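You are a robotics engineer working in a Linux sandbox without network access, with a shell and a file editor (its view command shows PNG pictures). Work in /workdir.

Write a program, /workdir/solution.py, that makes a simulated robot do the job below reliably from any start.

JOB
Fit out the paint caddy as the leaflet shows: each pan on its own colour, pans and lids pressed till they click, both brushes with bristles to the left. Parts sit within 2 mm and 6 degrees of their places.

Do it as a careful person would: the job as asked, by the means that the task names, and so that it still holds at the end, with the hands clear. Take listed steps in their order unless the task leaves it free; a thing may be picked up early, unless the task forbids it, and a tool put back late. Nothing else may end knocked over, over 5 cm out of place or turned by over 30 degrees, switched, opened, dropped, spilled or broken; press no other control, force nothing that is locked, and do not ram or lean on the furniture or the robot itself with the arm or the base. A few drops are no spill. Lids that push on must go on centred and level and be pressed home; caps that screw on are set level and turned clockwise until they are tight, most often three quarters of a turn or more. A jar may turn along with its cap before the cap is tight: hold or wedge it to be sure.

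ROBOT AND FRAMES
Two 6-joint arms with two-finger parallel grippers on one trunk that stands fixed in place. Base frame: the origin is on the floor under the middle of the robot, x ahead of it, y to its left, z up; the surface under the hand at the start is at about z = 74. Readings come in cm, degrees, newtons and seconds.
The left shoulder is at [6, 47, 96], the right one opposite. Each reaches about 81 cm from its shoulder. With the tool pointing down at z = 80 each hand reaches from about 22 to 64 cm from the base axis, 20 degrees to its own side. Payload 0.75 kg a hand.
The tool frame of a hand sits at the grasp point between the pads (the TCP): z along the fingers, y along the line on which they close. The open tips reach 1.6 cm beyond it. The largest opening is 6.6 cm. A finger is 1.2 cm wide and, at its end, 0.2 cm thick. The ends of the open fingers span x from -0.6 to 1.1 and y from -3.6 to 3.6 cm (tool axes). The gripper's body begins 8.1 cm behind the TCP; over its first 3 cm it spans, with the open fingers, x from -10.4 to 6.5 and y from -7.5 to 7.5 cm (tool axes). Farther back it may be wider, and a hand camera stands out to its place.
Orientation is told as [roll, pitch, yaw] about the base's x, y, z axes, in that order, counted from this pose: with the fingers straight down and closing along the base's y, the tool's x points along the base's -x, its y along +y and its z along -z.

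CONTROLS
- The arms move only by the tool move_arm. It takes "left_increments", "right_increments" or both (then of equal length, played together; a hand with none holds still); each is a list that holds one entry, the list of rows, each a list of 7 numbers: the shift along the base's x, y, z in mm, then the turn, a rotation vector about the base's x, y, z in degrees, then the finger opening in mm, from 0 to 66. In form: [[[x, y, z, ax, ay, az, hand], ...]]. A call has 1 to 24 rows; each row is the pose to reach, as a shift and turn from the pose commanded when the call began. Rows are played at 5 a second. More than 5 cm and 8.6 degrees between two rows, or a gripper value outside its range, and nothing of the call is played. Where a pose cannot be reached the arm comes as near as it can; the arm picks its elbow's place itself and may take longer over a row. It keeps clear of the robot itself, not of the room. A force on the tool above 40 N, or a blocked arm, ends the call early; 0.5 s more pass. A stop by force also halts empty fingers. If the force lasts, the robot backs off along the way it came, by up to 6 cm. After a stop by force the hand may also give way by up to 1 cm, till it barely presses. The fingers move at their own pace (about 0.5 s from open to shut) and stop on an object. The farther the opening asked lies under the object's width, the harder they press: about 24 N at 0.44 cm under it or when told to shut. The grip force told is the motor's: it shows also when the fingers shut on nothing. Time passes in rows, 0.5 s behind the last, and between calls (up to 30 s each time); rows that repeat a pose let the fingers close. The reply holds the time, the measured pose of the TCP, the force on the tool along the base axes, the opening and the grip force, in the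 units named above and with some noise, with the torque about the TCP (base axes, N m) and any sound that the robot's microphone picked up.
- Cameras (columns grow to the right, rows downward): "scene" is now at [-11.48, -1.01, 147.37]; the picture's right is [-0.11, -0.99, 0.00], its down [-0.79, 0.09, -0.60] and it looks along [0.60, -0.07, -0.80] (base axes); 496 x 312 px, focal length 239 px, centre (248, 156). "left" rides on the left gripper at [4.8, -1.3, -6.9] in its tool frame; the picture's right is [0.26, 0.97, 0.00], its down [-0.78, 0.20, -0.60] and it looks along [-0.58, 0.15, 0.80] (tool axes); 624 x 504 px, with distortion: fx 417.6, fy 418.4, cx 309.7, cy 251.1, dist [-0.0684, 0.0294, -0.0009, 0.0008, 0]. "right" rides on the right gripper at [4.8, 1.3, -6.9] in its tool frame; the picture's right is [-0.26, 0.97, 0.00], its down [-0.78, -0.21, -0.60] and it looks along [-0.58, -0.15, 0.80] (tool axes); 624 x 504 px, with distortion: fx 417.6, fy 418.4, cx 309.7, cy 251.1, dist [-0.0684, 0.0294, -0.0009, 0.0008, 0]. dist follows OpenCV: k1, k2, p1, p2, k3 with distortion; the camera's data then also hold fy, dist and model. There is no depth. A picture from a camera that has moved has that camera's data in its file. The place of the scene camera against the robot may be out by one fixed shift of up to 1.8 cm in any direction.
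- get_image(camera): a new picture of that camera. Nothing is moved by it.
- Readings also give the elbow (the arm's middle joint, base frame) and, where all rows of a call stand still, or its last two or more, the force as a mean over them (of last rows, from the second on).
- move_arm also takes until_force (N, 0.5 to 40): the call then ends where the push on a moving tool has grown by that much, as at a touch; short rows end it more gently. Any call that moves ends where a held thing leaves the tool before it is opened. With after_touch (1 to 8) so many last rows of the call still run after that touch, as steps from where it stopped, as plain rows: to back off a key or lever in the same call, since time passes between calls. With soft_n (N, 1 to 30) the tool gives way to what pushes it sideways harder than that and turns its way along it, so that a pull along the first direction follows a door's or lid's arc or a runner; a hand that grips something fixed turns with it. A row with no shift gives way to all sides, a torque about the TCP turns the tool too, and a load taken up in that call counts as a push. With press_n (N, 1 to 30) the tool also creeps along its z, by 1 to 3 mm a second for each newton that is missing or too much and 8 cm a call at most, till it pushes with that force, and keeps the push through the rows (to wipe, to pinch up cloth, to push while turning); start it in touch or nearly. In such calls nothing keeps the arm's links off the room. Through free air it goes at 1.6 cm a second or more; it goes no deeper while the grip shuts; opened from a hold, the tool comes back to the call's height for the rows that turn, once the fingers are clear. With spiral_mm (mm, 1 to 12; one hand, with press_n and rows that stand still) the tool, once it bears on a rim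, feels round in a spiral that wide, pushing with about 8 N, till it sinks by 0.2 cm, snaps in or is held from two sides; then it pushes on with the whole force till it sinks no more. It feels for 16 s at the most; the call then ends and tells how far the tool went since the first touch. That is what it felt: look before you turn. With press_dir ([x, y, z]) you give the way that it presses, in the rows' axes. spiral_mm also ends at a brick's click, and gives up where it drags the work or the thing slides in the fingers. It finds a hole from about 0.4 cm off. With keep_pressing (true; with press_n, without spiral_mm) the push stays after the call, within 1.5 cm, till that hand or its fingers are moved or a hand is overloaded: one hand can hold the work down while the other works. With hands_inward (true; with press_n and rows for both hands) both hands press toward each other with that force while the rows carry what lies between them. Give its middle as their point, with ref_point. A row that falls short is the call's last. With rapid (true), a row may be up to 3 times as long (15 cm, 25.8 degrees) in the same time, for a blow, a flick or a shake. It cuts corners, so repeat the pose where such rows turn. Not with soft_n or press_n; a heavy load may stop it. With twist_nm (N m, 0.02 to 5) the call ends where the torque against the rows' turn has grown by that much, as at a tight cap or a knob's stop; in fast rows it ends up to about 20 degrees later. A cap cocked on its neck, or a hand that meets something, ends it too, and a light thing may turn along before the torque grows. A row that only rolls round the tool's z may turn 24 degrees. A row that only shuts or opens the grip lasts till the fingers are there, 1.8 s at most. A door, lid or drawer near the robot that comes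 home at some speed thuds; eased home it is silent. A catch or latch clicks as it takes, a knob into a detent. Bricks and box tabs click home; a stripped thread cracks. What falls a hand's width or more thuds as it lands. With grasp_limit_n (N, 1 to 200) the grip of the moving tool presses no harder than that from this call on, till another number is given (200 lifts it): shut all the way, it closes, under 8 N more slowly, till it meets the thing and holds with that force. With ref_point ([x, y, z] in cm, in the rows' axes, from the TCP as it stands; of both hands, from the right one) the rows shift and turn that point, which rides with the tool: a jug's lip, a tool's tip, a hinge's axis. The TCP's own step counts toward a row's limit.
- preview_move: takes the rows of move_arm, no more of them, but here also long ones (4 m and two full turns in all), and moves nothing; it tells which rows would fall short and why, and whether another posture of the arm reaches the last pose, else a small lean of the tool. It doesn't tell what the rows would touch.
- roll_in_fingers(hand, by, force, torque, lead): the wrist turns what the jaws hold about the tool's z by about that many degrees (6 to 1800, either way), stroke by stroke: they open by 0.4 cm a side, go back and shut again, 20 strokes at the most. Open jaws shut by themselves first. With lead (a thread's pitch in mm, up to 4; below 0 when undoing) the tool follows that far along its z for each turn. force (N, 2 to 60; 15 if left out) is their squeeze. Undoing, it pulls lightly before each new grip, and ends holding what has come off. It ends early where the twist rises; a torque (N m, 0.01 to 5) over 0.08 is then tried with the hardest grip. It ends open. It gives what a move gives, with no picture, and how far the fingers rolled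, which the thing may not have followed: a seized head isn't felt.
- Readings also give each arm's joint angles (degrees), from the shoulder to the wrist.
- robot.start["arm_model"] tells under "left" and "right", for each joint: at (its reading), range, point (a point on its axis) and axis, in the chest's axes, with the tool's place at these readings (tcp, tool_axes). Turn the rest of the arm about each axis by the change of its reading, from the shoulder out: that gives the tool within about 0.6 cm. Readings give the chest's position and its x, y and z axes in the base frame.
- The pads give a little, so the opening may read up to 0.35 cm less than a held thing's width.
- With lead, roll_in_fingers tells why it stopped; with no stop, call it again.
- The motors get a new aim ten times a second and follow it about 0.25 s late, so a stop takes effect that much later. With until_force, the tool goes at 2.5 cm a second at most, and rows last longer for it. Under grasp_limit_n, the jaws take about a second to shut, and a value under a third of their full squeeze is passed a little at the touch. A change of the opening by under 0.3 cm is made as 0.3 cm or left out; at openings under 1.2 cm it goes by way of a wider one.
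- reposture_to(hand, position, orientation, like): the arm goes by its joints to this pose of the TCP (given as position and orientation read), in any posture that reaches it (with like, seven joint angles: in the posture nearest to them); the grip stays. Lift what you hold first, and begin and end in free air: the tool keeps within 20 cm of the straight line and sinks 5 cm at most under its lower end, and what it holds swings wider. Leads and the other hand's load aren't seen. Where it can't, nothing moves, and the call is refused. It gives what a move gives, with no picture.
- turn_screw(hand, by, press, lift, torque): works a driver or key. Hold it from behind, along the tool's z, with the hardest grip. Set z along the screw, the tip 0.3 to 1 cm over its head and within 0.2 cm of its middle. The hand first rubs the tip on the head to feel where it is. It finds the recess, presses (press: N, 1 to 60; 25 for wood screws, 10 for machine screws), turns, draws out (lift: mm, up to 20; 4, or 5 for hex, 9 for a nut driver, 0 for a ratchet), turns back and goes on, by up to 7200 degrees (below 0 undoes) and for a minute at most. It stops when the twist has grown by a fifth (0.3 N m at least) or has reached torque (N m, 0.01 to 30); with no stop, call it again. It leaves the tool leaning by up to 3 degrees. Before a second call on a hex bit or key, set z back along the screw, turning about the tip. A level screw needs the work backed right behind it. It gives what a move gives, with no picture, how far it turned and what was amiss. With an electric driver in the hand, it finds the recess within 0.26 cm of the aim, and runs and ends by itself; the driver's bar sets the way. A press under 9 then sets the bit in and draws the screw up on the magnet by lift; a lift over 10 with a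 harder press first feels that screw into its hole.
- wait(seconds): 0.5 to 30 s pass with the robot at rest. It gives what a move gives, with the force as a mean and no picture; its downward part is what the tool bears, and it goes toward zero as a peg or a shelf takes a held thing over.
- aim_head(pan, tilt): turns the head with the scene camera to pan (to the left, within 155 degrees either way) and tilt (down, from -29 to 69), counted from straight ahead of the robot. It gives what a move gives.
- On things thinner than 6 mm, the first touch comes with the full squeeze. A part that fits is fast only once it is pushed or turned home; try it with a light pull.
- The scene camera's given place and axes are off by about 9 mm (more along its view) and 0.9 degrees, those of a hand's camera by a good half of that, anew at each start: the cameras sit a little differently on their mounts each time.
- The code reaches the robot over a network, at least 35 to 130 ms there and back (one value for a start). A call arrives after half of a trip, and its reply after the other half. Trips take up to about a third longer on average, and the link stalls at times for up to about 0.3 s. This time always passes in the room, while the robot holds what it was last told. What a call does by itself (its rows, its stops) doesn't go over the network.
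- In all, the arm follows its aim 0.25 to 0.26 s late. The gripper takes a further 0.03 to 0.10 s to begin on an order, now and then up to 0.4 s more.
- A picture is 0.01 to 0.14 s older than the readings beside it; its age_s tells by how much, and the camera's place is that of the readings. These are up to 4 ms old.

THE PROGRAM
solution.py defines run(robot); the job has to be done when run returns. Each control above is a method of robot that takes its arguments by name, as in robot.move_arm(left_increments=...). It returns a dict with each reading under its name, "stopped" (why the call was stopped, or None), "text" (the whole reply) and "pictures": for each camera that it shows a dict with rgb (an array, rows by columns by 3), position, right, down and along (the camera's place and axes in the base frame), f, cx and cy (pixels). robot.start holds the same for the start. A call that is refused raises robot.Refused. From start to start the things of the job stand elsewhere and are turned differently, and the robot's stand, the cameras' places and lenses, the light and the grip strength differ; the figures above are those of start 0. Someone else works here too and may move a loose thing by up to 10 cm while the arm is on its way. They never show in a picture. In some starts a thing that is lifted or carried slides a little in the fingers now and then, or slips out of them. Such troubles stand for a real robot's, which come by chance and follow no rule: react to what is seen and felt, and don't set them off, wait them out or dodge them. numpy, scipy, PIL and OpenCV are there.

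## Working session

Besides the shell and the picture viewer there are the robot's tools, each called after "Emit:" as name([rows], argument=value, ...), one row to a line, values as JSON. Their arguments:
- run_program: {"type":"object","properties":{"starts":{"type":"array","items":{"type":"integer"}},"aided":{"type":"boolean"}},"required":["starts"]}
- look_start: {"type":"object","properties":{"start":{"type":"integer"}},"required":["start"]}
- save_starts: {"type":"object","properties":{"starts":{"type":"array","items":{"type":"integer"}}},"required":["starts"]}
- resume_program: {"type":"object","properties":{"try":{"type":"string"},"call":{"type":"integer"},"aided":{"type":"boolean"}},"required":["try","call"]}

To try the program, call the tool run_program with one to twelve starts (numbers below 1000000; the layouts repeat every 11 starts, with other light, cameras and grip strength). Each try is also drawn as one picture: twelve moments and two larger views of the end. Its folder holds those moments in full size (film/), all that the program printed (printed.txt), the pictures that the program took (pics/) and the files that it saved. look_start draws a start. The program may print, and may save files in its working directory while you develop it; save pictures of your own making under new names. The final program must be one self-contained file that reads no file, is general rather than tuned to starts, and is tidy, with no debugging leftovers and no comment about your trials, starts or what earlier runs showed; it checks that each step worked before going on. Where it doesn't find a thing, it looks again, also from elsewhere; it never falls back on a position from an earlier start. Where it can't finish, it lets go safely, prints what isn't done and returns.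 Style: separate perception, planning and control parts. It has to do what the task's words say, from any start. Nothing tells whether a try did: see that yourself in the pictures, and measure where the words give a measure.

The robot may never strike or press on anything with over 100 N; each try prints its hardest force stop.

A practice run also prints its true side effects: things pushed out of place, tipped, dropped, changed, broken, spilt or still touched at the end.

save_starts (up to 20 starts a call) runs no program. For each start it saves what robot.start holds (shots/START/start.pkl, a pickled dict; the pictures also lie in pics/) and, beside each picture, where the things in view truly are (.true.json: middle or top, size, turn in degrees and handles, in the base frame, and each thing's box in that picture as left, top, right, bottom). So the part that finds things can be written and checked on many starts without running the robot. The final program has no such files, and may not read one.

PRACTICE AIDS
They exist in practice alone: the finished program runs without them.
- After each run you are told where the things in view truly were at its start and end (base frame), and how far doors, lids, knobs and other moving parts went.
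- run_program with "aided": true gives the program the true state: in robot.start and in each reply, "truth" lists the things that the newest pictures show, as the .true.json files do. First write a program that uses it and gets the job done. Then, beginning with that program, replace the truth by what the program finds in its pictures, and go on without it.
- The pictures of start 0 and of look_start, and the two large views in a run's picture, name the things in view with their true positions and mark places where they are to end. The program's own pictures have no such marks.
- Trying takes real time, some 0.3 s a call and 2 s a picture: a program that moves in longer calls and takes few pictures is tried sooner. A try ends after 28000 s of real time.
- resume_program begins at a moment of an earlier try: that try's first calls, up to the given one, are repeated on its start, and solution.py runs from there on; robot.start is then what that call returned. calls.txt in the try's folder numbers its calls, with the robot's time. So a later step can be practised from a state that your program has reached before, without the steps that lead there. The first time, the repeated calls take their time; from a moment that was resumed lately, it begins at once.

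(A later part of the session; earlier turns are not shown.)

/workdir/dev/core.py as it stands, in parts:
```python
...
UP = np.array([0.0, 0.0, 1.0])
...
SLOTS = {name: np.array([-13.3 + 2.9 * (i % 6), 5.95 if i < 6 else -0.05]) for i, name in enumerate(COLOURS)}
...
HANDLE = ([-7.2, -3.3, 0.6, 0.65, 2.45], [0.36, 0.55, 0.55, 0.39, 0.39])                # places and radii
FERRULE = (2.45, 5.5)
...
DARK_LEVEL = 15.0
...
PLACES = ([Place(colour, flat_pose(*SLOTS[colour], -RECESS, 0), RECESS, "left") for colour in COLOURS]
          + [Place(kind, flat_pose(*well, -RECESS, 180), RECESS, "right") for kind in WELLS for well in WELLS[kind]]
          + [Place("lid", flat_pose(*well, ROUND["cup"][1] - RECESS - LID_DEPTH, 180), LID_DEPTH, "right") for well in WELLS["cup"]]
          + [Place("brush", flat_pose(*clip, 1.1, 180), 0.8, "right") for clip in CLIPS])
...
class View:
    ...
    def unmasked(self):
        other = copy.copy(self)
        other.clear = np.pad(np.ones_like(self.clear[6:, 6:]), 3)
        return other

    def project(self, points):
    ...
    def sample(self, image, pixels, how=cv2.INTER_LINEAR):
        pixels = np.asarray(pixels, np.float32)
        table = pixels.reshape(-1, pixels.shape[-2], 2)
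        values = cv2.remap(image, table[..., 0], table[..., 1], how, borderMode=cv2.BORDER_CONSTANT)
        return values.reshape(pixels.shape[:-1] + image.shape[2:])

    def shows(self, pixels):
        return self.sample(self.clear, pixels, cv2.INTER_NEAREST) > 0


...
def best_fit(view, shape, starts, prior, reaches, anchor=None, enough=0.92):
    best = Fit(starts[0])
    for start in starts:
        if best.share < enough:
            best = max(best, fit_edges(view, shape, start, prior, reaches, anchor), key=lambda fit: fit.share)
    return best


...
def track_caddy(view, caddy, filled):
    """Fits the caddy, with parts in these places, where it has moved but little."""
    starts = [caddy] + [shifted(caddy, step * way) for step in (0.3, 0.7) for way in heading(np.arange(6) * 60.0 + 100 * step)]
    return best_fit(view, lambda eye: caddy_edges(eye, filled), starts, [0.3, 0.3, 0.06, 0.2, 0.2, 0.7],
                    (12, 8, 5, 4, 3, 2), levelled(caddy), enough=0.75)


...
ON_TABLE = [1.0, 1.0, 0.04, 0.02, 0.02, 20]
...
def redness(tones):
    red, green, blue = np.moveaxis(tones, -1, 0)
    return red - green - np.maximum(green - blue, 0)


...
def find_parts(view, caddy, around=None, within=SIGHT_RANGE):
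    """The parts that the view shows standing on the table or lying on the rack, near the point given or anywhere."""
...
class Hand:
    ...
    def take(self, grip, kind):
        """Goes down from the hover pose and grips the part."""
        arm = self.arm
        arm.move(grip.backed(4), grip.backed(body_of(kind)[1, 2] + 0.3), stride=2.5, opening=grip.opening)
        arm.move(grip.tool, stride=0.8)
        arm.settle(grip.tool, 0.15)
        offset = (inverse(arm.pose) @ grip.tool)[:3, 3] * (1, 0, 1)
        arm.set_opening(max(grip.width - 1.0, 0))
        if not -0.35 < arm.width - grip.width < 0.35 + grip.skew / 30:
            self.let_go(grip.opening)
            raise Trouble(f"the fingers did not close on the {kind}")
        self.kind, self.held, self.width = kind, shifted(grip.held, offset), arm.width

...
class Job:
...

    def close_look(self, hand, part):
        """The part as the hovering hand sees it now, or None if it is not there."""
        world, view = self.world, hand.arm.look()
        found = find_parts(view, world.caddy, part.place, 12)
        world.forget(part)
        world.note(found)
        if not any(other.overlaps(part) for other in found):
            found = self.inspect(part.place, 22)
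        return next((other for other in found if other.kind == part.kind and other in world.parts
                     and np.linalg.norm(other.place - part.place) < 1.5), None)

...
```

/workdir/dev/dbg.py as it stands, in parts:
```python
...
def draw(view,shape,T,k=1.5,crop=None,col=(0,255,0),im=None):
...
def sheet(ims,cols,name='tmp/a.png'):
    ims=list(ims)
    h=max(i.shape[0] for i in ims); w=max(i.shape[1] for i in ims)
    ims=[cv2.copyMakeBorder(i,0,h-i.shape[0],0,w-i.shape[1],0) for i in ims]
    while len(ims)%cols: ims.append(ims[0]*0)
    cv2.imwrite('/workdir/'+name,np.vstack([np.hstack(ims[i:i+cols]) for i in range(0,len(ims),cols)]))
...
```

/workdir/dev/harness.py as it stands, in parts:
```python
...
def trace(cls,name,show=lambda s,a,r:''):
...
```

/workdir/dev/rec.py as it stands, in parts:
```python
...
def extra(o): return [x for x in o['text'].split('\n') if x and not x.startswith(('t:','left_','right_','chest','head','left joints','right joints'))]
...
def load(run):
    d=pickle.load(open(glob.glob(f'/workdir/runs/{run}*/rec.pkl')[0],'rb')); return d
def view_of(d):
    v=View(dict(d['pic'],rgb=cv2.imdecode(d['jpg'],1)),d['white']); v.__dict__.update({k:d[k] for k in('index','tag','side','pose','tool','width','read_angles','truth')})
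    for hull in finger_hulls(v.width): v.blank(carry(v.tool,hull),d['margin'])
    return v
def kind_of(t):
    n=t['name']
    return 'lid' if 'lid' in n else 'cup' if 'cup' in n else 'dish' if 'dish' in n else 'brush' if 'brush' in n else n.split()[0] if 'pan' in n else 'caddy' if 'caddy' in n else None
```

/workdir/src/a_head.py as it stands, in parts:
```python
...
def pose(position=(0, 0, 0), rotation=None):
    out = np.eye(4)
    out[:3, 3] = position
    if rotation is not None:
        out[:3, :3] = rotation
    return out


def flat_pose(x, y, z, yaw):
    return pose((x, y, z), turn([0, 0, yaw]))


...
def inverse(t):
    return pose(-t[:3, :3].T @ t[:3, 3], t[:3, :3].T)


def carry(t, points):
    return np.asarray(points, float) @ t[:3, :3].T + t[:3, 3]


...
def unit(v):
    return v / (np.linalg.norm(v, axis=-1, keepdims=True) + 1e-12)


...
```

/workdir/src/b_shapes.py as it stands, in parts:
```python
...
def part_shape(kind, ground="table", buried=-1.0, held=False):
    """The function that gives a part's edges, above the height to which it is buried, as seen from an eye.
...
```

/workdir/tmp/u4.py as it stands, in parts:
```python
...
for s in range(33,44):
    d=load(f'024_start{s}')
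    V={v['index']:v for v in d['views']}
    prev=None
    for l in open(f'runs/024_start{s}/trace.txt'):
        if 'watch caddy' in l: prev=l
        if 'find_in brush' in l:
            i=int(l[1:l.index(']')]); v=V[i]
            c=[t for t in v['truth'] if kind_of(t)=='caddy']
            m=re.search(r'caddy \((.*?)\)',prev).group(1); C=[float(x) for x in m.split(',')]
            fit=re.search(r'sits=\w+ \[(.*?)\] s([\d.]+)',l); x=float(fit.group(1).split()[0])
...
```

View /workdir/tmp/a.png

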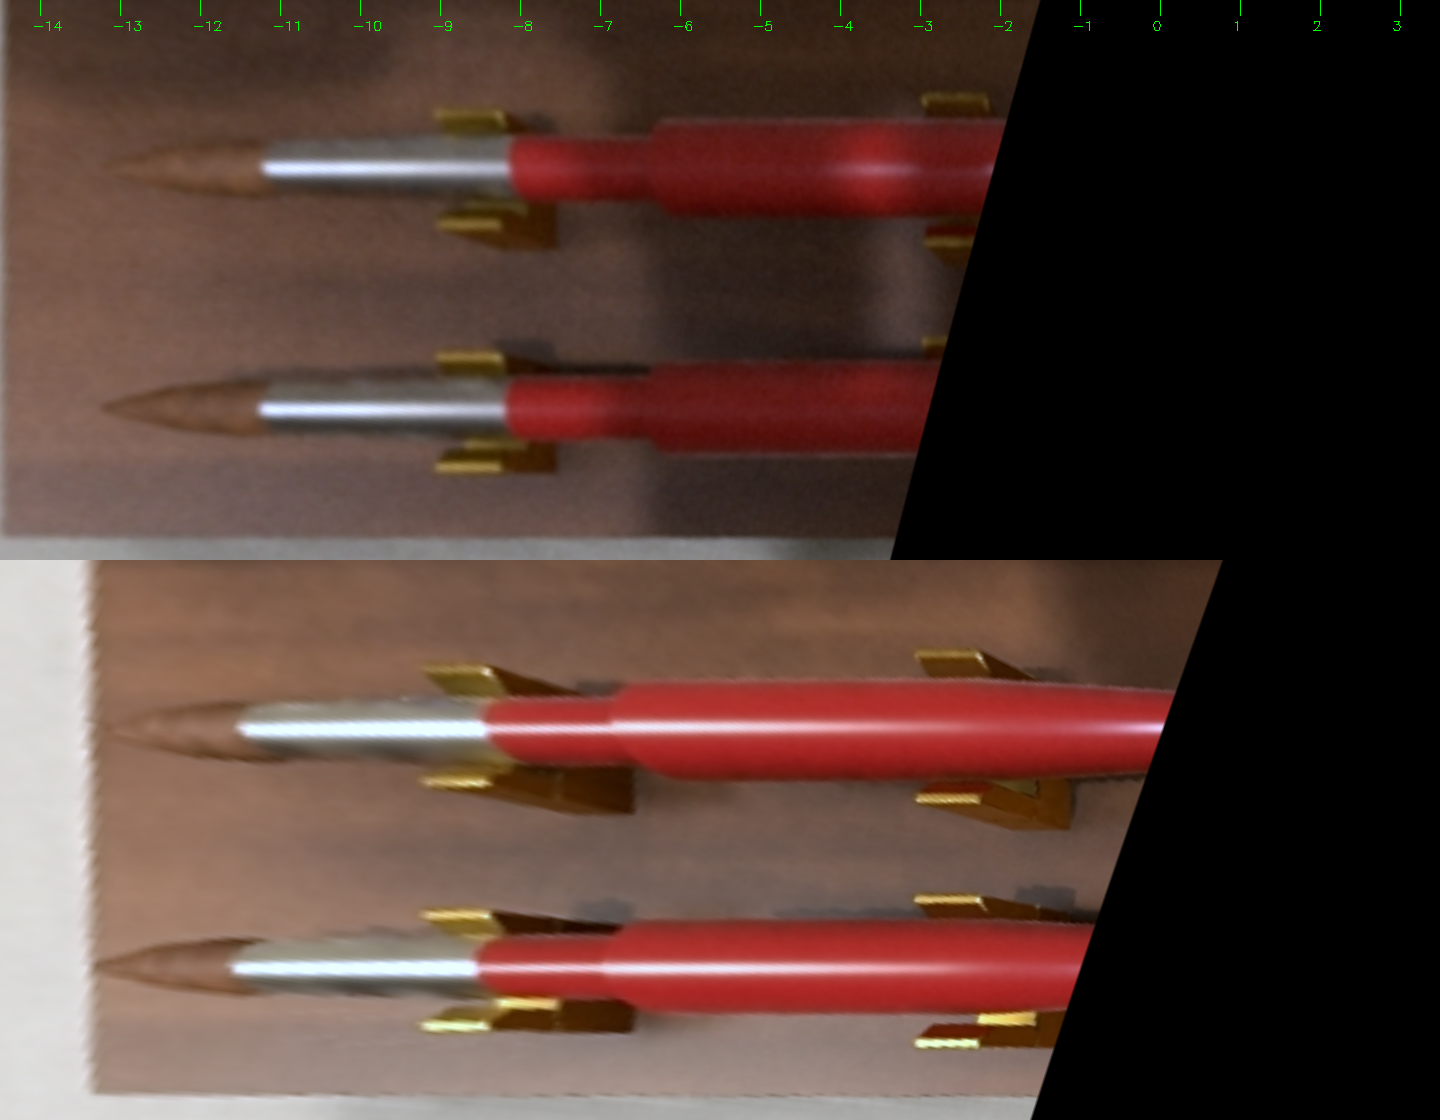

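```bash
cd /workdir && cat > tmp/u6.py <<'E'
import sys; sys.path.insert(0,'dev')
from rec import *; from dbg import *
import re
def ferrule_shift(view, brush, span=1.6):
    xs = FERRULE[0] + np.arange(-span - 0.6, span + 0.6, 0.02)
    toward = unit(carry(inverse(brush), view.eye) * [0, 1, 1])
    angles = np.radians(np.linspace(-55, 55, 11))[:, None]
    out = np.cos(angles) * toward + np.sin(angles) * np.cross(toward, (1, 0, 0))
    pixels = view.project(carry(brush, np.outer(xs, (1, 0, 0)) + HANDLE[1][-1] * out[:, None]))
    red = np.median(redness(np.log(view.sample(view.smooth, pixels) + DARK_LEVEL)), axis=0)
    drop = np.convolve(red, np.r_[-np.linspace(0, 1, 20), np.linspace(1, 0, 20)] / 10, "valid")
    k=drop.argmax()
    return (xs[19:-20]+0.01)[k] - FERRULE[0], drop[k], view.shows(pixels)[:,k+19].mean()
pan=[]
for s in range(33,44):
    d=load(f'024_start{s}')
    V={v['index']:v for v in d['views']}
    prev=None; L=[l for l in open(f'runs/024_start{s}/trace.txt') if 'TEXT' not in l]
    for j,l in enumerate(L):
        if 'watch caddy' in l: prev=l
        if 'find_in brush' in l or 'enter brush' in l:
            i=int(l[1:l.index(']')]); 
            if i not in V: continue
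            v=V[i]
            c=[t for t in v['truth'] if kind_of(t)=='caddy']
            m=re.search(r'caddy \((.*?)\)',prev).group(1); C=[float(x) for x in m.split(',')]
            if not c: continue
            c=c[0]; yaw=C[3] if abs(C[3]-c['yaw'])<.5 else c['yaw']+.5*np.sign(C[3]-c['yaw'])
            T=flat_pose(*c['centre'][:2],0,yaw)
            view=view_of(v)
            if 'find_in' in l:
                for t in v['truth']:
                    if kind_of(t) in SLOTS: pan.append(carry(inverse(T),t['centre'])[:2]-SLOTS[kind_of(t)])
            n,job=pickle.load(open(f'runs/024_start{s}/ck_done17.pkl','rb'))
            fit=track_caddy(view,flat_pose(*C),job.world.filled); CC=fit.pose if 'find_in' in l else flat_pose(*C)
            o=[]
            for t in v['truth']:
                if kind_of(t)=='brush' and t['centre'][0]<40:
                    b=carry(inverse(T),t['centre']); P=PLACES[18 if b[1]>-6 else 19]
                    if np.linalg.norm((carry(CC,P.pose[:3,3])-v['tool'][:3,3])[1:2])>8: continue
                    x,dr,sh=ferrule_shift(view.unmasked(),CC@P.pose)
                    o.append('true %.2f meas %.2f diff %.2f drop %.2f'%(-(b[0]+5.5),x,x+(b[0]+5.5),dr))
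            print(s,i,l.split()[1],o)
pan=np.array(pan); pan=pan[np.abs(pan).max(1)<.3]; print(pan.mean(0),pan.std(0),len(pan))
E
python tmp/u6.py
```

```text
33 594 enter ['true -0.14 meas -0.33 diff -0.19 drop 0.46']
33 600 find_in ['true 0.06 meas -0.03 diff -0.09 drop 0.70']
33 614 enter ['true 0.08 meas -1.53 diff -1.61 drop 0.03', 'true -0.04 meas -0.23 diff -0.19 drop 0.49']
33 622 find_in ['true 0.06 meas -0.03 diff -0.09 drop 0.70', 'true 0.03 meas -0.05 diff -0.08 drop 0.74']
34 568 enter ['true -0.18 meas -0.33 diff -0.15 drop 0.56']
34 574 find_in ['true 0.01 meas -0.03 diff -0.04 drop 0.75']
34 586 enter ['true 0.03 meas -1.81 diff -1.84 drop 0.06', 'true -0.27 meas -0.29 diff -0.02 drop 0.57']
34 595 find_in ['true 0.01 meas -0.05 diff -0.06 drop 0.74', 'true 0.11 meas 0.01 diff -0.10 drop 0.75']
35 508 enter ['true 0.20 meas -0.03 diff -0.23 drop 0.69']
35 515 find_in ['true 0.29 meas 0.07 diff -0.22 drop 0.79']
35 530 enter ['true 0.28 meas -1.11 diff -1.39 drop 0.04', 'true 0.30 meas 0.13 diff -0.17 drop 0.54']
35 534 find_in ['true 0.28 meas 0.07 diff -0.21 drop 0.77', 'true 0.30 meas 0.09 diff -0.21 drop 0.74']
36 929 enter ['true -0.28 meas -0.53 diff -0.25 drop 0.40']
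36 934 find_in ['true -0.07 meas -0.25 diff -0.18 drop 0.54']
36 945 enter ['true 0.02 meas -0.29 diff -0.31 drop 0.42']
36 951 find_in ['true 0.13 meas -0.07 diff -0.20 drop 0.50']
36 969 enter ['true 0.12 meas -0.11 diff -0.23 drop 0.05', 'true -0.24 meas -0.53 diff -0.29 drop 0.34']
36 978 find_in ['true 0.12 meas -0.17 diff -0.29 drop 0.50', 'true 0.15 meas -0.07 diff -0.22 drop 0.49']
36 989 enter ['true 0.12 meas 0.39 diff 0.27 drop 0.06', 'true -0.85 meas -1.13 diff -0.28 drop 0.40']
36 995 find_in ['true 0.12 meas -0.17 diff -0.29 drop 0.49', 'true -0.75 meas -0.97 diff -0.22 drop 0.53']
36 1006 enter ['true 0.12 meas -1.73 diff -1.85 drop 0.06', 'true 0.06 meas -0.19 diff -0.25 drop 0.36']
36 1012 find_in ['true 0.12 meas -0.17 diff -0.29 drop 0.50', 'true 0.15 meas -0.05 diff -0.20 drop 0.42']
36 1025 enter ['true 0.13 meas 0.19 diff 0.06 drop 0.07', 'true 0.27 meas -0.01 diff -0.28 drop 0.32']
36 1033 find_in ['true 0.12 meas -0.17 diff -0.29 drop 0.47', 'true 0.36 meas 0.15 diff -0.21 drop 0.46']
37 497 enter ['true 0.04 meas -0.25 diff -0.29 drop 0.44']
37 505 find_in ['true 0.14 meas -0.01 diff -0.15 drop 0.44']
37 525 enter ['true 0.13 meas -1.81 diff -1.94 drop 0.15', 'true 1.18 meas 0.93 diff -0.25 drop 0.42']
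37 530 find_in ['true 0.15 meas 0.01 diff -0.14 drop 0.55', 'true 0.22 meas 0.11 diff -0.11 drop 0.52']
38 483 enter ['true -0.06 meas -0.33 diff -0.27 drop 0.42']
38 491 find_in ['true 0.14 meas -0.03 diff -0.17 drop 0.76']
38 508 enter ['true 0.14 meas -1.25 diff -1.39 drop 0.06', 'true 0.07 meas -0.19 diff -0.26 drop 0.33']
38 514 find_in ['true 0.14 meas -0.03 diff -0.17 drop 0.73', 'true 0.27 meas 0.05 diff -0.22 drop 0.80']
39 559 enter ['true -0.20 meas -1.63 diff -1.43 drop 0.17']
39 567 find_in ['true 0.00 meas -0.07 diff -0.07 drop 0.73']
39 586 enter ['true -0.01 meas -1.65 diff -1.64 drop 0.07', 'true 0.04 meas -1.81 diff -1.85 drop 0.22']
39 590 find_in ['true -0.01 meas -0.07 diff -0.06 drop 0.61', 'true 0.04 meas -0.01 diff -0.05 drop 0.59']
40 512 enter ['true -0.03 meas -0.31 diff -0.28 drop 0.47']
40 518 find_in ['true 0.28 meas 0.07 diff -0.21 drop 0.65']
40 532 enter ['true 0.29 meas -1.05 diff -1.34 drop 0.03', 'true 0.04 meas -0.27 diff -0.31 drop 0.44']
40 538 find_in ['true 0.27 meas 0.05 diff -0.22 drop 0.60', 'true 0.22 meas 0.07 diff -0.15 drop 0.67']
42 483 enter ['true 0.13 meas -0.13 diff -0.26 drop 0.51']
42 491 find_in ['true 0.23 meas 0.07 diff -0.16 drop 0.77']
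42 505 enter ['true 0.24 meas -1.79 diff -2.03 drop 0.06', 'true 0.07 meas -0.19 diff -0.26 drop 0.59']
42 514 find_in ['true 0.22 meas 0.07 diff -0.15 drop 0.74', 'true 0.44 meas 0.21 diff -0.23 drop 0.74']
42 529 enter ['true 0.23 meas -1.81 diff -2.04 drop 0.07', 'true -0.15 meas -0.45 diff -0.30 drop 0.50']
42 537 find_in ['true 0.23 meas 0.07 diff -0.16 drop 0.73', 'true 0.15 meas -0.03 diff -0.18 drop 0.75']
43 1175 enter ['true 0.04 meas -0.41 diff -0.45 drop 0.22']
43 1184 find_in ['true 0.26 meas -0.01 diff -0.27 drop 0.77']
43 1197 enter ['true 0.26 meas -1.45 diff -1.71 drop 0.04', 'true -0.20 meas -0.67 diff -0.47 drop 0.17']
43 1205 find_in ['true 0.26 meas 0.01 diff -0.25 drop 0.77', 'true 0.09 meas -0.23 diff -0.32 drop 0.79']
43 1214 enter ['true 0.13 meas -1.43 diff -1.56 drop 0.07', 'true 0.06 meas -0.91 diff -0.97 drop 0.17']
43 1221 find_in ['true 0.16 meas -0.01 diff -0.17 drop 0.77', 'true 0.21 meas -0.05 diff -0.26 drop 0.75']
[-0.02 -0.04] [0.04 0.07] 223
```

```bash
cd /workdir && python - <<'E'
s=open('tmp/u6.py').read()
s=s.replace("o.append('true","e=carry(inverse(CC@P.pose),view.eye)-(2.45,0,0); x2,dr2=tip(view.unmasked(),CC@P.pose@pose((x,0,0))); \n                    if dr>.3: R.append((s,'find_in' in l,x+(b[0]+5.5),x+x2+(b[0]+5.5),dr2,-e[0]/np.linalg.norm(e[1:]),np.linalg.norm(e),CC[2,3]))\n                    o.append('true").replace("            print(s,i,l.split()[1],o)\n","")
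s=s.replace("pan=[]","""def tip(view,brush):
    xs = FERRULE[1] + np.arange(-1, 1, 0.02)
    toward = unit(carry(inverse(brush), view.eye) * [0, 1, 1])
    angles = np.radians(np.linspace(-45, 45, 11))[:, None]
    out = np.cos(angles) * toward + np.sin(angles) * np.cross(toward, (1, 0, 0))
    pixels = view.project(carry(brush, np.outer(xs, (1, 0, 0)) + 0.33 * out[:, None]))
    t=np.log(view.sample(view.smooth, pixels) + DARK_LEVEL)
    red = np.median(t[...,2]-t[...,0], axis=0)
    drop = np.convolve(red, np.r_[-np.linspace(0, 1, 20), np.linspace(1, 0, 20)] / 10, "valid")
    k=drop.argmax()
    return (xs[19:-20]+0.01)[k] - FERRULE[1], drop[k]
R=[];pan=[]""")
s+="""
R=np.array(R,float); print(R)
for col in (2,3):
  A=np.c_[np.ones(len(R)),R[:,5]]; c=np.linalg.lstsq(A,R[:,col],rcond=None)[0]; print(c,(R[:,col]-A@c).std(),R[:,col].std())
"""
open('tmp/u7.py','w').write(s)
E
python tmp/u7.py
```

```text
[-0.02 -0.04] [0.04 0.07] 223
[[33.    0.   -0.19 -0.2   0.29  1.25 10.91 75.8 ]
 [33.    1.   -0.09 -0.06  0.33  0.61 17.85 75.76]
 [33.    0.   -0.19 -0.18  0.3   1.2  10.95 75.83]
 [33.    1.   -0.09 -0.08  0.38  0.61 18.31 75.77]
 [33.    1.   -0.08 -0.05  0.35  0.62 18.   75.77]
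 [34.    0.   -0.15 -0.1   0.29  1.22  9.91 75.75]
 [34.    1.   -0.04 -0.05  0.38  0.58 16.81 75.76]
 [34.    0.   -0.02 -0.05  0.31  1.2  10.03 75.8 ]
 [34.    1.   -0.06 -0.05  0.36  0.55 17.65 75.72]
 [34.    1.   -0.1  -0.09  0.35  0.56 17.19 75.72]
 [35.    0.   -0.23 -0.2   0.17  1.17 11.15 75.95]
 [35.    1.   -0.22 -0.21  0.33  0.61 17.95 75.89]
 [35.    0.   -0.17 -0.1   0.28  1.18 11.   75.84]
 [35.    1.   -0.21 -0.14  0.3   0.61 17.97 75.84]
 [35.    1.   -0.21 -0.24  0.28  0.64 17.43 75.84]
 [36.    0.   -0.25 -0.3   0.17  2.47 12.15 75.79]
 [36.    1.   -0.18 -0.17  0.26  1.33 18.94 75.81]
 [36.    0.   -0.31 -0.26  0.17  2.38 12.21 75.81]
 [36.    1.   -0.2  -0.17  0.25  1.33 19.13 75.83]
 [36.    0.   -0.29 -0.2   0.13  2.93 12.27 75.81]
 [36.    1.   -0.29 -0.28  0.25  1.37 19.52 75.88]
 [36.    1.   -0.22 -0.21  0.23  1.45 19.14 75.88]
 [36.    0.   -0.28 -0.27  0.15  2.72 12.3  75.82]
 [36.    1.   -0.29 -0.3   0.25  1.39 19.56 75.86]
 [36.    1.   -0.22 -0.31  0.26  1.48 19.17 75.86]
 [36.    0.   -0.25 -0.24  0.14  2.73 12.34 75.81]
 [36.    1.   -0.29 -0.26  0.26  1.4  19.55 75.86]
 [36.    1.   -0.2  -0.25  0.22  1.49 19.17 75.86]
 [36.    0.   -0.28 -0.29  0.14  2.78 12.22 75.81]
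 [36.    1.   -0.29 -0.28  0.24  1.41 19.48 75.85]
 [36.    1.   -0.21 -0.22  0.22  1.5  19.09 75.85]
 [37.    0.   -0.29 -0.26  0.2   2.29 11.82 75.89]
 [37.    1.   -0.15 -0.08  0.27  1.25 18.85 75.81]
 [37.    0.   -0.25 -0.22  0.18  2.04 10.83 75.89]
 [37.    1.   -0.14 -0.15  0.27  1.09 19.11 75.8 ]
 [37.    1.   -0.11 -0.08  0.28  1.15 18.68 75.8 ]
 [38.    0.   -0.27 -0.28  0.3   1.14 11.8  75.84]
 [38.    1.   -0.17 -0.16  0.32  0.62 18.61 75.82]
 [38.    0.   -0.26 -0.29  0.25  1.19 11.63 75.81]
 [38.    1.   -0.17 -0.14  0.36  0.6  18.94 75.77]
 [38.    1.   -0.22 -0.23  0.29  0.62 18.5  75.77]
 [39.    1.   -0.07 -0.04  0.33  0.6  19.32 75.78]
 [39.    1.   -0.06 -0.03  0.34  0.75 19.66 75.72]
 [39.    1.   -0.05 -0.02  0.28  0.78 19.12 75.72]
 [40.    0.   -0.28 -0.27  0.32  1.19 11.27 75.71]
 [40.    1.   -0.21 -0.22  0.34  0.63 17.91 75.73]
 [40.    0.   -0.31 -0.32  0.32  1.13 11.51 75.76]
 [40.    1.   -0.22 -0.21  0.34  0.59 18.85 75.73]
 [40.    1.   -0.15 -0.14  0.33  0.61 18.45 75.73]
 [42.    0.   -0.26 -0.27  0.3   1.01 11.42 75.84]
 [42.    1.   -0.16 -0.15  0.32  0.55 18.52 75.81]
 [42.    0.   -0.26 -0.27  0.3   1.08 11.44 75.86]
 [42.    1.   -0.15 -0.14  0.36  0.58 19.03 75.77]
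 [42.    1.   -0.23 -0.22  0.3   0.59 18.61 75.77]
 [42.    0.   -0.3  -0.25  0.34  1.05 11.53 75.85]
 [42.    1.   -0.16 -0.17  0.37  0.57 18.8  75.83]
 [42.    1.   -0.18 -0.19  0.35  0.58 18.4  75.83]
 [43.    1.   -0.27 -0.28  0.3   0.65 17.54 75.66]
 [43.    1.   -0.25 -0.26  0.32  0.63 18.56 75.68]
 [43.    1.   -0.32 -0.33  0.32  0.65 18.08 75.68]
 [43.    1.   -0.17 -0.14  0.32  0.62 18.32 75.65]
 [43.    1.   -0.26 -0.25  0.31  0.64 17.79 75.65]]
[-0.14 -0.06] 0.0674327372455144 0.0768769730746946
[-0.13 -0.06] 0.07714737348068554 0.0847143370602249
```

```bash
cd /workdir && cat > tmp/u8.py <<'E'
import sys; sys.path.insert(0,'dev')
from rec import *; from dbg import *
ims=[]
for s in (33,35,38,40,42):
    d=load(f'024_start{s}')
    best=None
    for v in d['views']:
        if v['side']!='right' or v['index']<25: continue
        bs=[t for t in (v['truth'] or []) if kind_of(t)=='brush' and t['centre'][0]>55]
        if len(bs)<2: continue
        view=view_of(v)
        ps=[p for p in find_parts(view,flat_pose(0,0,0,0),np.array(bs[0]['centre']),10) if p.kind=='brush']
        for p in ps:
            if not view.shows(view.project(carry(p.pose,[(-5,0,0),(7,0,0)]))).all(): continue
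            if best is None or p.distance<best[0].distance: best=(p,view)
    if not best: continue
    p,v=best; print(s,p.distance,carry(inverse(p.pose),v.eye))
    xs=np.arange(-8,8.5,0.0125); ys=np.arange(1.5,-1.5,-0.0125)
    P=np.stack(np.broadcast_arrays(xs[None],ys[:,None],0.2),-1)
    im=np.clip(v.sample(v.rgb,v.project(carry(p.pose@pose((.17,0,0)),P))),0,255).astype(np.uint8)[:,:,::-1].copy()
    for x in np.arange(-7,8.1,1): 
        c=int((x+8)/.0125); cv2.line(im,(c,0),(c,15),(0,255,0),1); cv2.putText(im,str(int(x)),(c-8,30),0,.45,(0,255,0))
    ims.append(im)
sheet(ims,1)
E
python tmp/u8.py
```

```text
33 26.124994266124254 [-12.69  16.73  15.3 ]
35 18.89588061312955 [-7.44  9.53 14.38]
38 47.95141017012786 [27.49 22.11 32.35]
40 18.184279563235346 [-7.41  5.07 15.69]
42 44.42361052808379 [ 1.47 25.36 36.45]
```

View /workdir/tmp/a.png

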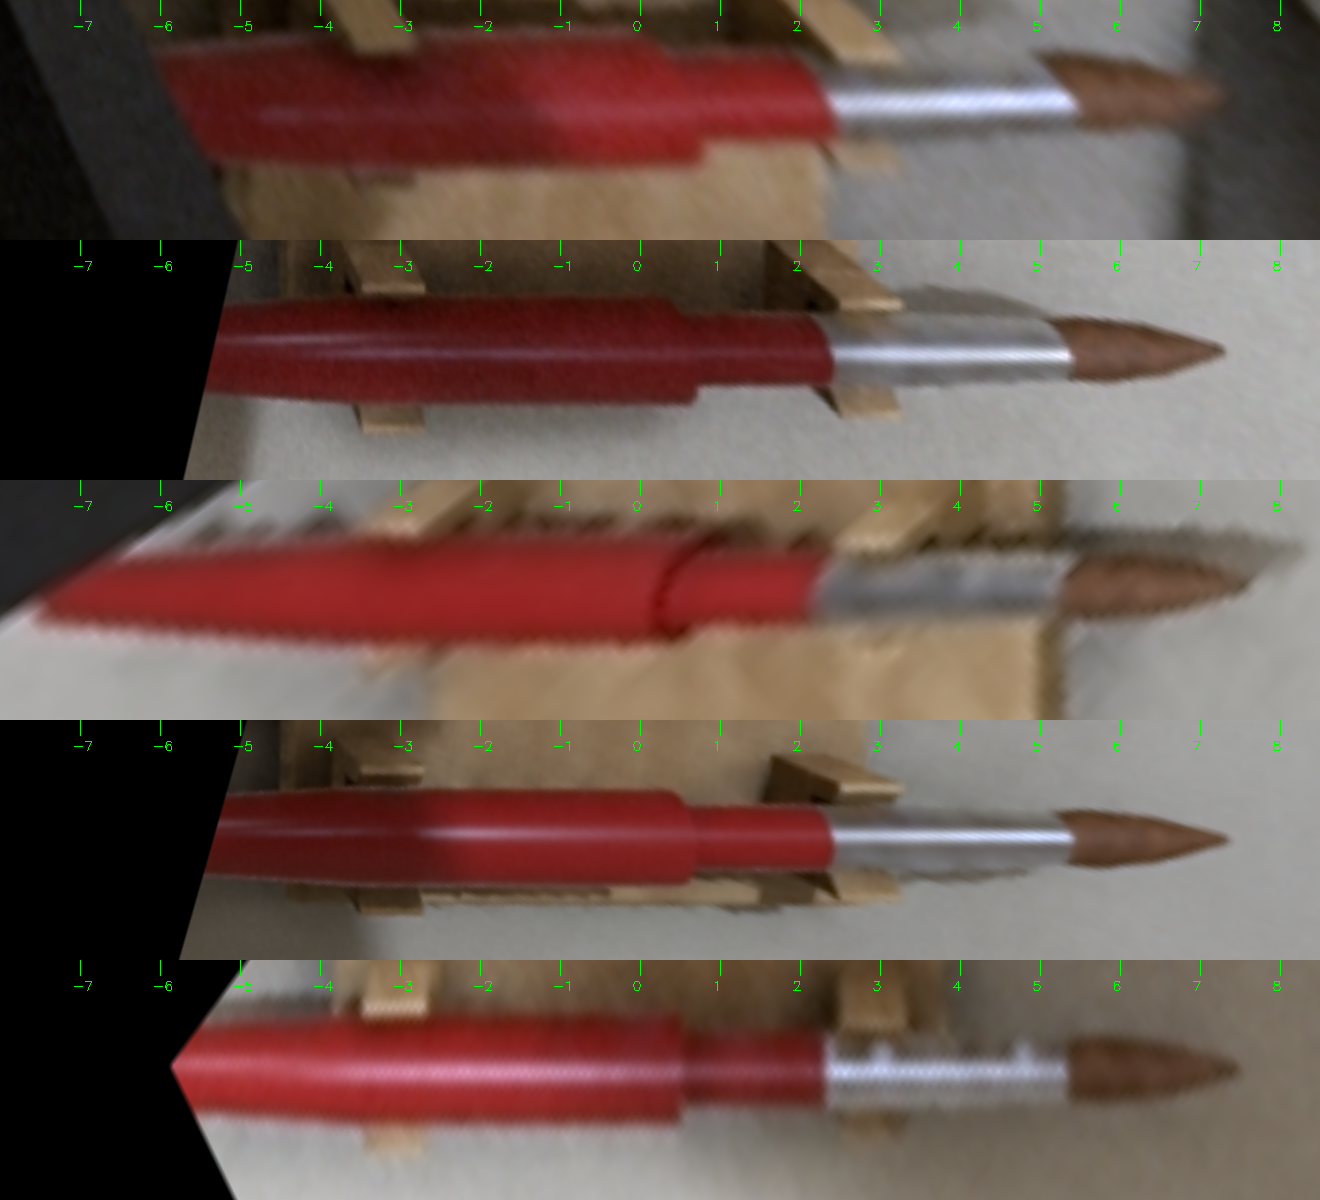

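```bash
cd /workdir && cat > tmp/u9.py <<'E'
import sys; sys.path.insert(0,'dev')
from rec import *; from dbg import *
d=load('024_start36')
V={v['index']:v for v in d['views']}
ims=[]
for i,G in ((74,(26.7,-11.9)),(440,(20.5,-18.1)),(442,(20.5,-18.1)),(468,(20.5,-18.1)),(444,(53.9,-27)),(88,(54.1,-10.4))):
    v=view_of(V[i]); G=flat_pose(*G,74,0)
    f=best_fit(v,part_shape('lid'),[G],ON_TABLE,(5,3,3,2)); k=np.linalg.norm(v.eye-G[:3,3])/5.5
    im=draw(v,part_shape('lid'),f.pose,k=k); c=(v.project(G[:3,3]+.5*UP)*k).astype(int)
    im=cv2.copyMakeBorder(im,300,300,300,300,0); ims.append(im[c[1]+70:c[1]+530,c[0]+70:c[0]+530]); print(i,f.share,f.pose[:3,3])
sheet(ims,3)
E
python tmp/u9.py
```

```text
74 0.6888888888888889 [ 26.69 -11.88  74.  ]
440 0.5576923076923077 [ 20.52 -18.15  74.  ]
442 0.38 [ 20.53 -18.19  74.  ]
468 0.36 [ 20.54 -18.13  74.  ]
444 0.8 [ 53.9  -26.96  74.  ]
88 0.9019607843137255 [ 54.05 -10.39  74.  ]
```

View /workdir/tmp/a.png

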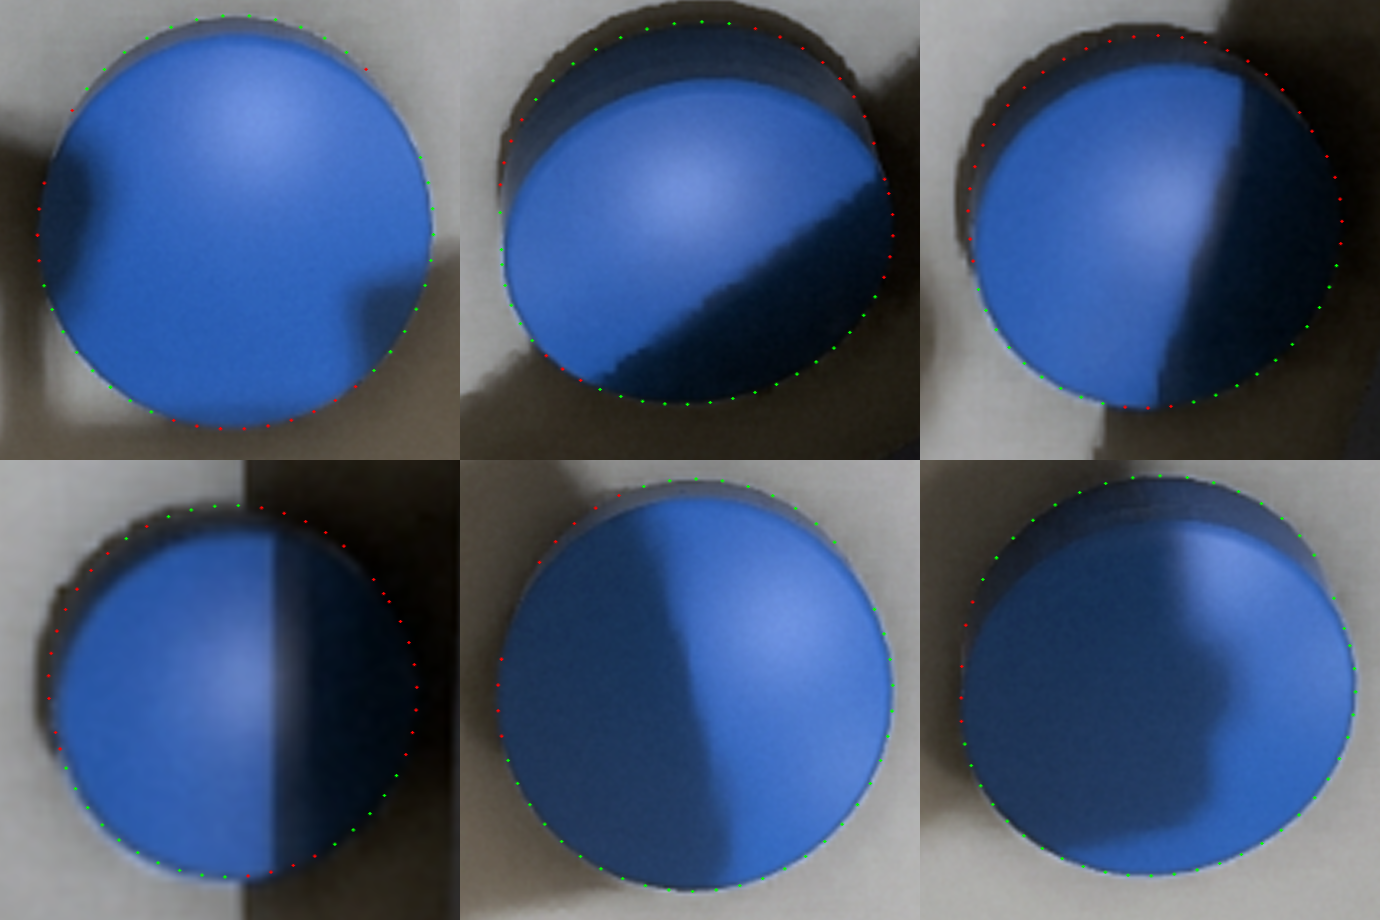

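```bash
cd /workdir && cat > tmp/u10.py <<'E'
import sys; sys.path.insert(0,'dev')
from rec import *
import re,collections
for s in range(33,44):
    d=load(f'024_start{s}')
    print('==',s,len(d['log']))
    for l in open(f'runs/024_start{s}/trace.txt'):
        if ('close_look' in l and 'None' in l) or 'did not close' in l or 'left the tool' in l and 'TEXT' in l: 
            print('  ',l[:110].rstrip())
            if s in(36,41) and int(l[1:l.index(']')])>200: break
E
python tmp/u10.py; for s in 33 34 35 36 37 38 39 40 42 43; do echo -n "$s: "; grep -E "press|enter|tamp" runs/024_start$s/trace.txt | grep -v brush | awk '{ if($2=="press") printf "%s", ($4=="True"?"C":"p"); else if($2=="enter") printf "%s ", ($(NF-2)=="True"?"":"x"); else printf "T " }'; echo; done
```

```text
== 33 623
== 34 596
== 35 535
   [80] take TROUBLE the fingers did not close on the purple
   [84] close_look purple(38.9,19.5) s1.00 d17 -> None
== 36 1224
   [82] take TROUBLE the fingers did not close on the lid
   [86] close_look lid(26.7,-11.9) s0.73 d18 -> None
   [442] close_look lid(20.6,-18.1) s0.73 d21 -> None
== 37 531
   [84]    TEXT stopped in row 5 (left hand): the held thing left the tool; the commanded pose is now the measure
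== 38 515
== 39 591
== 40 539
   [140]    TEXT stopped in row 5 (left hand): the held thing left the tool; the commanded pose is now the measur
== 41 31
== 42 538
   [339] take TROUBLE the fingers did not close on the black
   [343] close_look black(40.5,33.3) s1.00 d17 -> None
== 43 1222
   [108]    TEXT stopped in row 4 (right hand): the held thing left the tool; the commanded pose is now the measu
33: C C C C C C px pppx px C pppx px px px px px px px pppx C C px C ppp p p p p C C pp
34: C C C C C C C px pppx px px px px px px px px px px C C C C C p p p p C C pp
35: C ppp T C C C C C C C C C C p p p p ppp C C pp
36: C C px pC C C C C C C C C C p p p p C pppppp
37: C C C C C C C C C C C ppp T p p p p C C pp
38: C C C C C C C C C px C px C C p p p p C C pp
39: C C px ppp T px C C C C C C px px px px px px px ppp T C C p p p p C C pp
40: C C C C C C C C C C C C p p p p C C pp
42: C C C C C px C C C C C px C C p p p p C C ppp
43: ppp T pppx px C px pppx px px px px px pppx px px px px px pppx px pppx px px px px px ppp T ppx px px px px px px pppx px px px px pppx ppp T C px px px px pppx px pppx px pppx px px px px px px px pppx px ppp T px px px px px px px ppp T px ppp T px ppp T p p p p C C ppp
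```

```bash
cd /workdir && cat > tmp/u11.py <<'E'
import sys; sys.path.insert(0,'dev')
from rec import *
for s,n,side in ((37,84,'left'),(40,140,'left'),(43,108,'right')):
    d=load(f'024_start{s}')
    for e in d['log']:
        if n-3<=e[0]<=n+1 and e[1]=='move_arm':
            o=e[3]; print(s,e[0],len(e[2][side+'_increments'][0]),o['t'],o[side+'_position'],o[side+'_orientation'],o[side+'_grip_width'],o[side+'_grasp_force'],o[side+'_wrist_force'],[x[:40] for x in extra(o)])
    
E
python tmp/u11.py; for s in 33 34 39; do grep -v "stops so far" runs/024_start$s/trace.txt | grep -E "watch|press|enter|take" | awk '/enter.*False/{c++} c<3' | tail -9 | cut -c1-230; echo; done
```

```text
37 81 1 143.7 [56.53, 7.99, 77.07] [-1.5, -20.0, -54.0] 3.7 31.2 [-1.0, 2.1, 4.7] []
37 82 21 148.6 [40.48, 5.02, 77.07] [-0.8, -19.8, -48.3] 3.7 31.0 [11.1, -4.4, -0.1] []
37 83 20 153.2 [33.86, 4.51, 77.16] [2.4, -19.5, -4.3] 3.98 31.2 [10.1, -7.0, 4.1] []
37 84 8 154.9 [34.57, 4.24, 77.52] [-0.8, -19.6, 4.1] 2.7 0.1 [-0.6, 1.8, -1.5] ['stopped in row 5 (left hand): the held t']
37 85 1 155.9 [34.6, 4.15, 77.53] [-1.0, -19.7, 4.0] 5.6 0.0 [2.4, -5.6, -0.4] []
40 137 1 255.5 [38.94, 2.78, 76.8] [-0.2, -0.8, -67.8] 3.7 25.3 [-2.9, 5.4, 4.3] []
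40 138 13 258.8 [38.67, 3.64, 76.82] [-0.5, -0.5, -35.0] 4.34 25.7 [11.0, -13.8, -3.7] []
40 139 13 262.0 [34.22, 4.29, 76.8] [0.0, 0.5, -5.9] 4.3 25.8 [13.8, -9.7, 0.7] []
40 140 10 264.0 [35.06, 3.78, 77.33] [-1.2, -0.1, 1.7] 2.72 0.1 [-3.2, 3.1, -0.8] ['stopped in row 5 (left hand): the held t']
40 141 1 265.1 [35.11, 3.81, 77.33] [-1.1, -0.2, 1.7] 5.62 0.1 [0.4, 0.4, -0.3] []
43 105 5 190.2 [50.09, -3.28, 76.87] [1.8, -18.6, 88.1] 5.6 0.0 [3.5, 2.3, 3.6] []
43 106 1 191.1 [49.94, -3.24, 76.84] [1.9, -18.6, 88.1] 3.71 28.7 [7.3, 5.2, 7.7] []
43 107 24 196.6 [36.63, 0.74, 76.66] [-0.5, -17.7, 66.2] 4.03 28.4 [2.2, -2.4, -4.3] []
43 108 24 198.3 [36.68, 1.37, 77.14] [0.3, -18.2, 49.9] 2.7 0.0 [-2.3, -4.8, 0.9] ['stopped in row 4 (right hand): the held ']
43 109 1 199.7 [36.64, 1.34, 77.11] [0.4, -18.1, 49.8] 5.6 0.0 [-3.3, -6.2, 0.0] []
[298] watch caddy (33.36,2.61,75.74,-90.5) s0.82 n248 held [ 0.4  -0.01  2.01] [ 0.4 -1.5 -0. ] s1.00 rel [-0.11  0.1  -0.35 -0.66 -1.01  0.35] T[(75.3, 2)]
[299] press 12.0 False F[-0.6, 1.8, 9.6] rel [-0.09  0.12  0.16  0.14  0.02  0.41]
[300] watch caddy (33.36,2.64,75.74,-90.5) s0.83 n248 held [ 0.4  -0.02  2.01] [ 0.7 -1.5  0.1] s1.00 rel [-0.06  0.12 -0.33 -0.21  0.07  0.25] T[(75.4, 1)]
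[301] press TROUBLE the left arm was stopped in row 9 (left hand): the force on the tool passed its limit at 46 N (the readings are from after the stop); the commanded pose is now the measured one
[301] enter TROUBLE the left arm was stopped in row 9 (left hand): the force on the tool passed its limit at 46 N (the readings are from after the stop); the commanded pose is now the measured one
[311] take teal w3.08 lean 0 skew 0 off [-0.08  0.   -0.07]
[313] watch caddy (33.33,2.66,75.73,-90.5) s0.88 n267 held [ 0.41 -0.01  2.07] [-0.2 -0.2  0.1] s1.00 rel [-0.34 -0.34  1.74 -3.13  4.83 -0.23] T[(77.3, 6)]
[316] press 9.0 False F[-6.2, 7.8, 16.5] rel [-0.11 -0.08  0.26 -0.5   0.34 -0.68]
[317] watch caddy (33.39,2.66,75.74,-90.5) s0.82 n248 held [0.44 0.01 1.91] [ 0.4 -0.5 -0.4] s0.96 rel [-0.13 -0.12 -0.09 -1.1   0.1  -0.16] T[(75.6, 4)]

[252] watch caddy (33.66,2.18,75.79,-86.6) s0.85 n426 held [0.43 0.07 2.02] [ 0.1 12.8 -0.2] s1.00 rel [ 0.12  0.01 -0.27 -0.09 -0.07  0.35] T[(75.5, 0)]
[253] press 12.0 False F[-0.1, -1.7, 9.0] rel [ 0.14  0.01  0.24  0.01 -0.37 -0.02]
[254] watch caddy (33.67,2.19,75.78,-86.6) s0.86 n428 held [0.43 0.07 2.02] [ 0.1 12.8 -0.2] s1.00 rel [ 0.15  0.   -0.25 -0.01 -0.38 -0.02] T[(75.5, 0)]
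[255] press 15.0 False F[-3.2, 3.1, 6.0] rel [ 0.12 -0.    0.25 -0.01 -0.18  0.37]
[256] watch caddy (33.66,2.19,75.79,-86.6) s0.85 n424 held [0.43 0.07 2.02] [ 0.2 12.9 -0.2] s1.00 rel [ 0.12  0.   -0.25 -0.07 -0.13  0.34] T[(75.5, 0)]
[256] enter teal [-1. -1.] False sunk 0.25
[258] watch caddy (33.66,2.20,75.79,-86.6) s0.85 n420 held [0.42 0.07 2.03] [ 0.2 12.6 -0.2] s1.00 rel [-0.03  0.16  1.58  3.61  4.56  0.14] T[(77.2, 6)]
[262] press 9.0 False F[-5.8, 6.6, 16.7] rel [-0.17  0.23  0.46  0.08 -0.18 -0.02]
[263] watch caddy (33.67,2.21,75.78,-86.6) s0.84 n421 held [0.45 0.07 1.91] [-0.1 13.7 -0. ] s1.00 rel [-0.22  0.23  0.08  0.35  0.86 -0.22] T[(75.8, 1)]

[301] watch caddy (33.80,2.23,75.78,-85.4) s0.90 n282 held [0.27 0.03 2.3 ] [-0.   0.   0.2] s1.00 rel [-0.45 -0.41  1.48 -3.7   5.36 -0.01] T[(77.1, 7)]
[305] press 9.0 True F[-1.6, 2.4, 5.1] rel [ 0.04  0.13 -0.01  0.13 -0.05  0.1 ]
[305] enter green [1. 1.] True sunk 0.51
[309] watch caddy (33.80,2.19,75.76,-85.4) s0.90 n612
[315] take gold w1.9 lean 34 skew 0 off [0.1  0.   0.08]
[326] take gold w3.1 lean 0 skew 0 off [ 0.02  0.   -0.03]
[328] watch caddy (33.78,2.26,75.72,-85.4) s0.89 n313 held [0.36 0.03 2.14] [-0.2 -0.9  0.1] s1.00 rel [-0.06 -0.16  1.85 -3.37  3.99 -0.02] T[]
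[332] press 9.0 False F[-0.5, 0.5, 12.9] rel [-0.02 -0.15  0.14 -0.14  0.08 -0.37]
[333] watch caddy (33.83,2.26,75.74,-85.4) s0.85 n241 held [0.46 0.05 1.72] [0.1 1.  0.3] s1.00 rel [-0.12 -0.19  0.02 -0.32  1.91 -0.57] T[]
```

```bash
cd /workdir && cat > tmp/u12.py <<'E'
import sys,re,glob,numpy as np
np.set_printoptions(precision=2,suppress=True,linewidth=220)
for f in sorted(glob.glob(f'runs/{sys.argv[1]}*/trace.txt')):
    L=[l for l in open(f) if 'TEXT' not in l and 'CHECK' not in l]; o=[]
    for a,b in zip(L,L[1:]):
        if '] take ' in a and 'watch' in b and 'held' in b:
            off=np.array(re.search(r'off \[(.*?)\]',a).group(1).split(),float); m=re.search(r'held \[(.*?)\] \[(.*?)\]',b)
            h=np.array(m.group(1).split(),float); r=np.array(m.group(2).split(),float); k=a.split()[2]
            if abs(r[1])>2.5 or abs(h[0]-off[0]-.3)>.22 or abs(h[2]-off[2]-1.6-{'cup':1.3,'lid':.3}.get(k,float(sys.argv[2])))>.2: o.append(f'{k[:3]} {h[0]-off[0]-.3:.2f} {h[2]-off[2]-1.6-dict(cup=1.3,lid=.3).get(k,float(sys.argv[2])):.2f} {r[1]:.0f}')
    print(f[5:16],o[:12])
E
python tmp/u12.py 024 0.7
```

```text
024_start33 ['pin 0.06 -0.21 -1', 'tea 0.06 -0.21 -0', 'gol 0.24 -0.11 -0']
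024_start34 ['dis 0.05 -0.21 -0', 'dis 0.14 -0.22 -0']
024_start35 []
024_start36 ['gol -0.26 0.13 -1', 'dis 0.08 -0.24 -0']
024_start37 ['tea 0.00 0.25 0', 'dis 0.09 -0.22 -1']
024_start38 []
024_start39 ['dis 0.04 -0.26 -0']
024_start40 []
024_start41 []
024_start42 []
024_start43 ['pin -0.01 -0.21 -0', 'pin -0.01 -0.24 -0']
```

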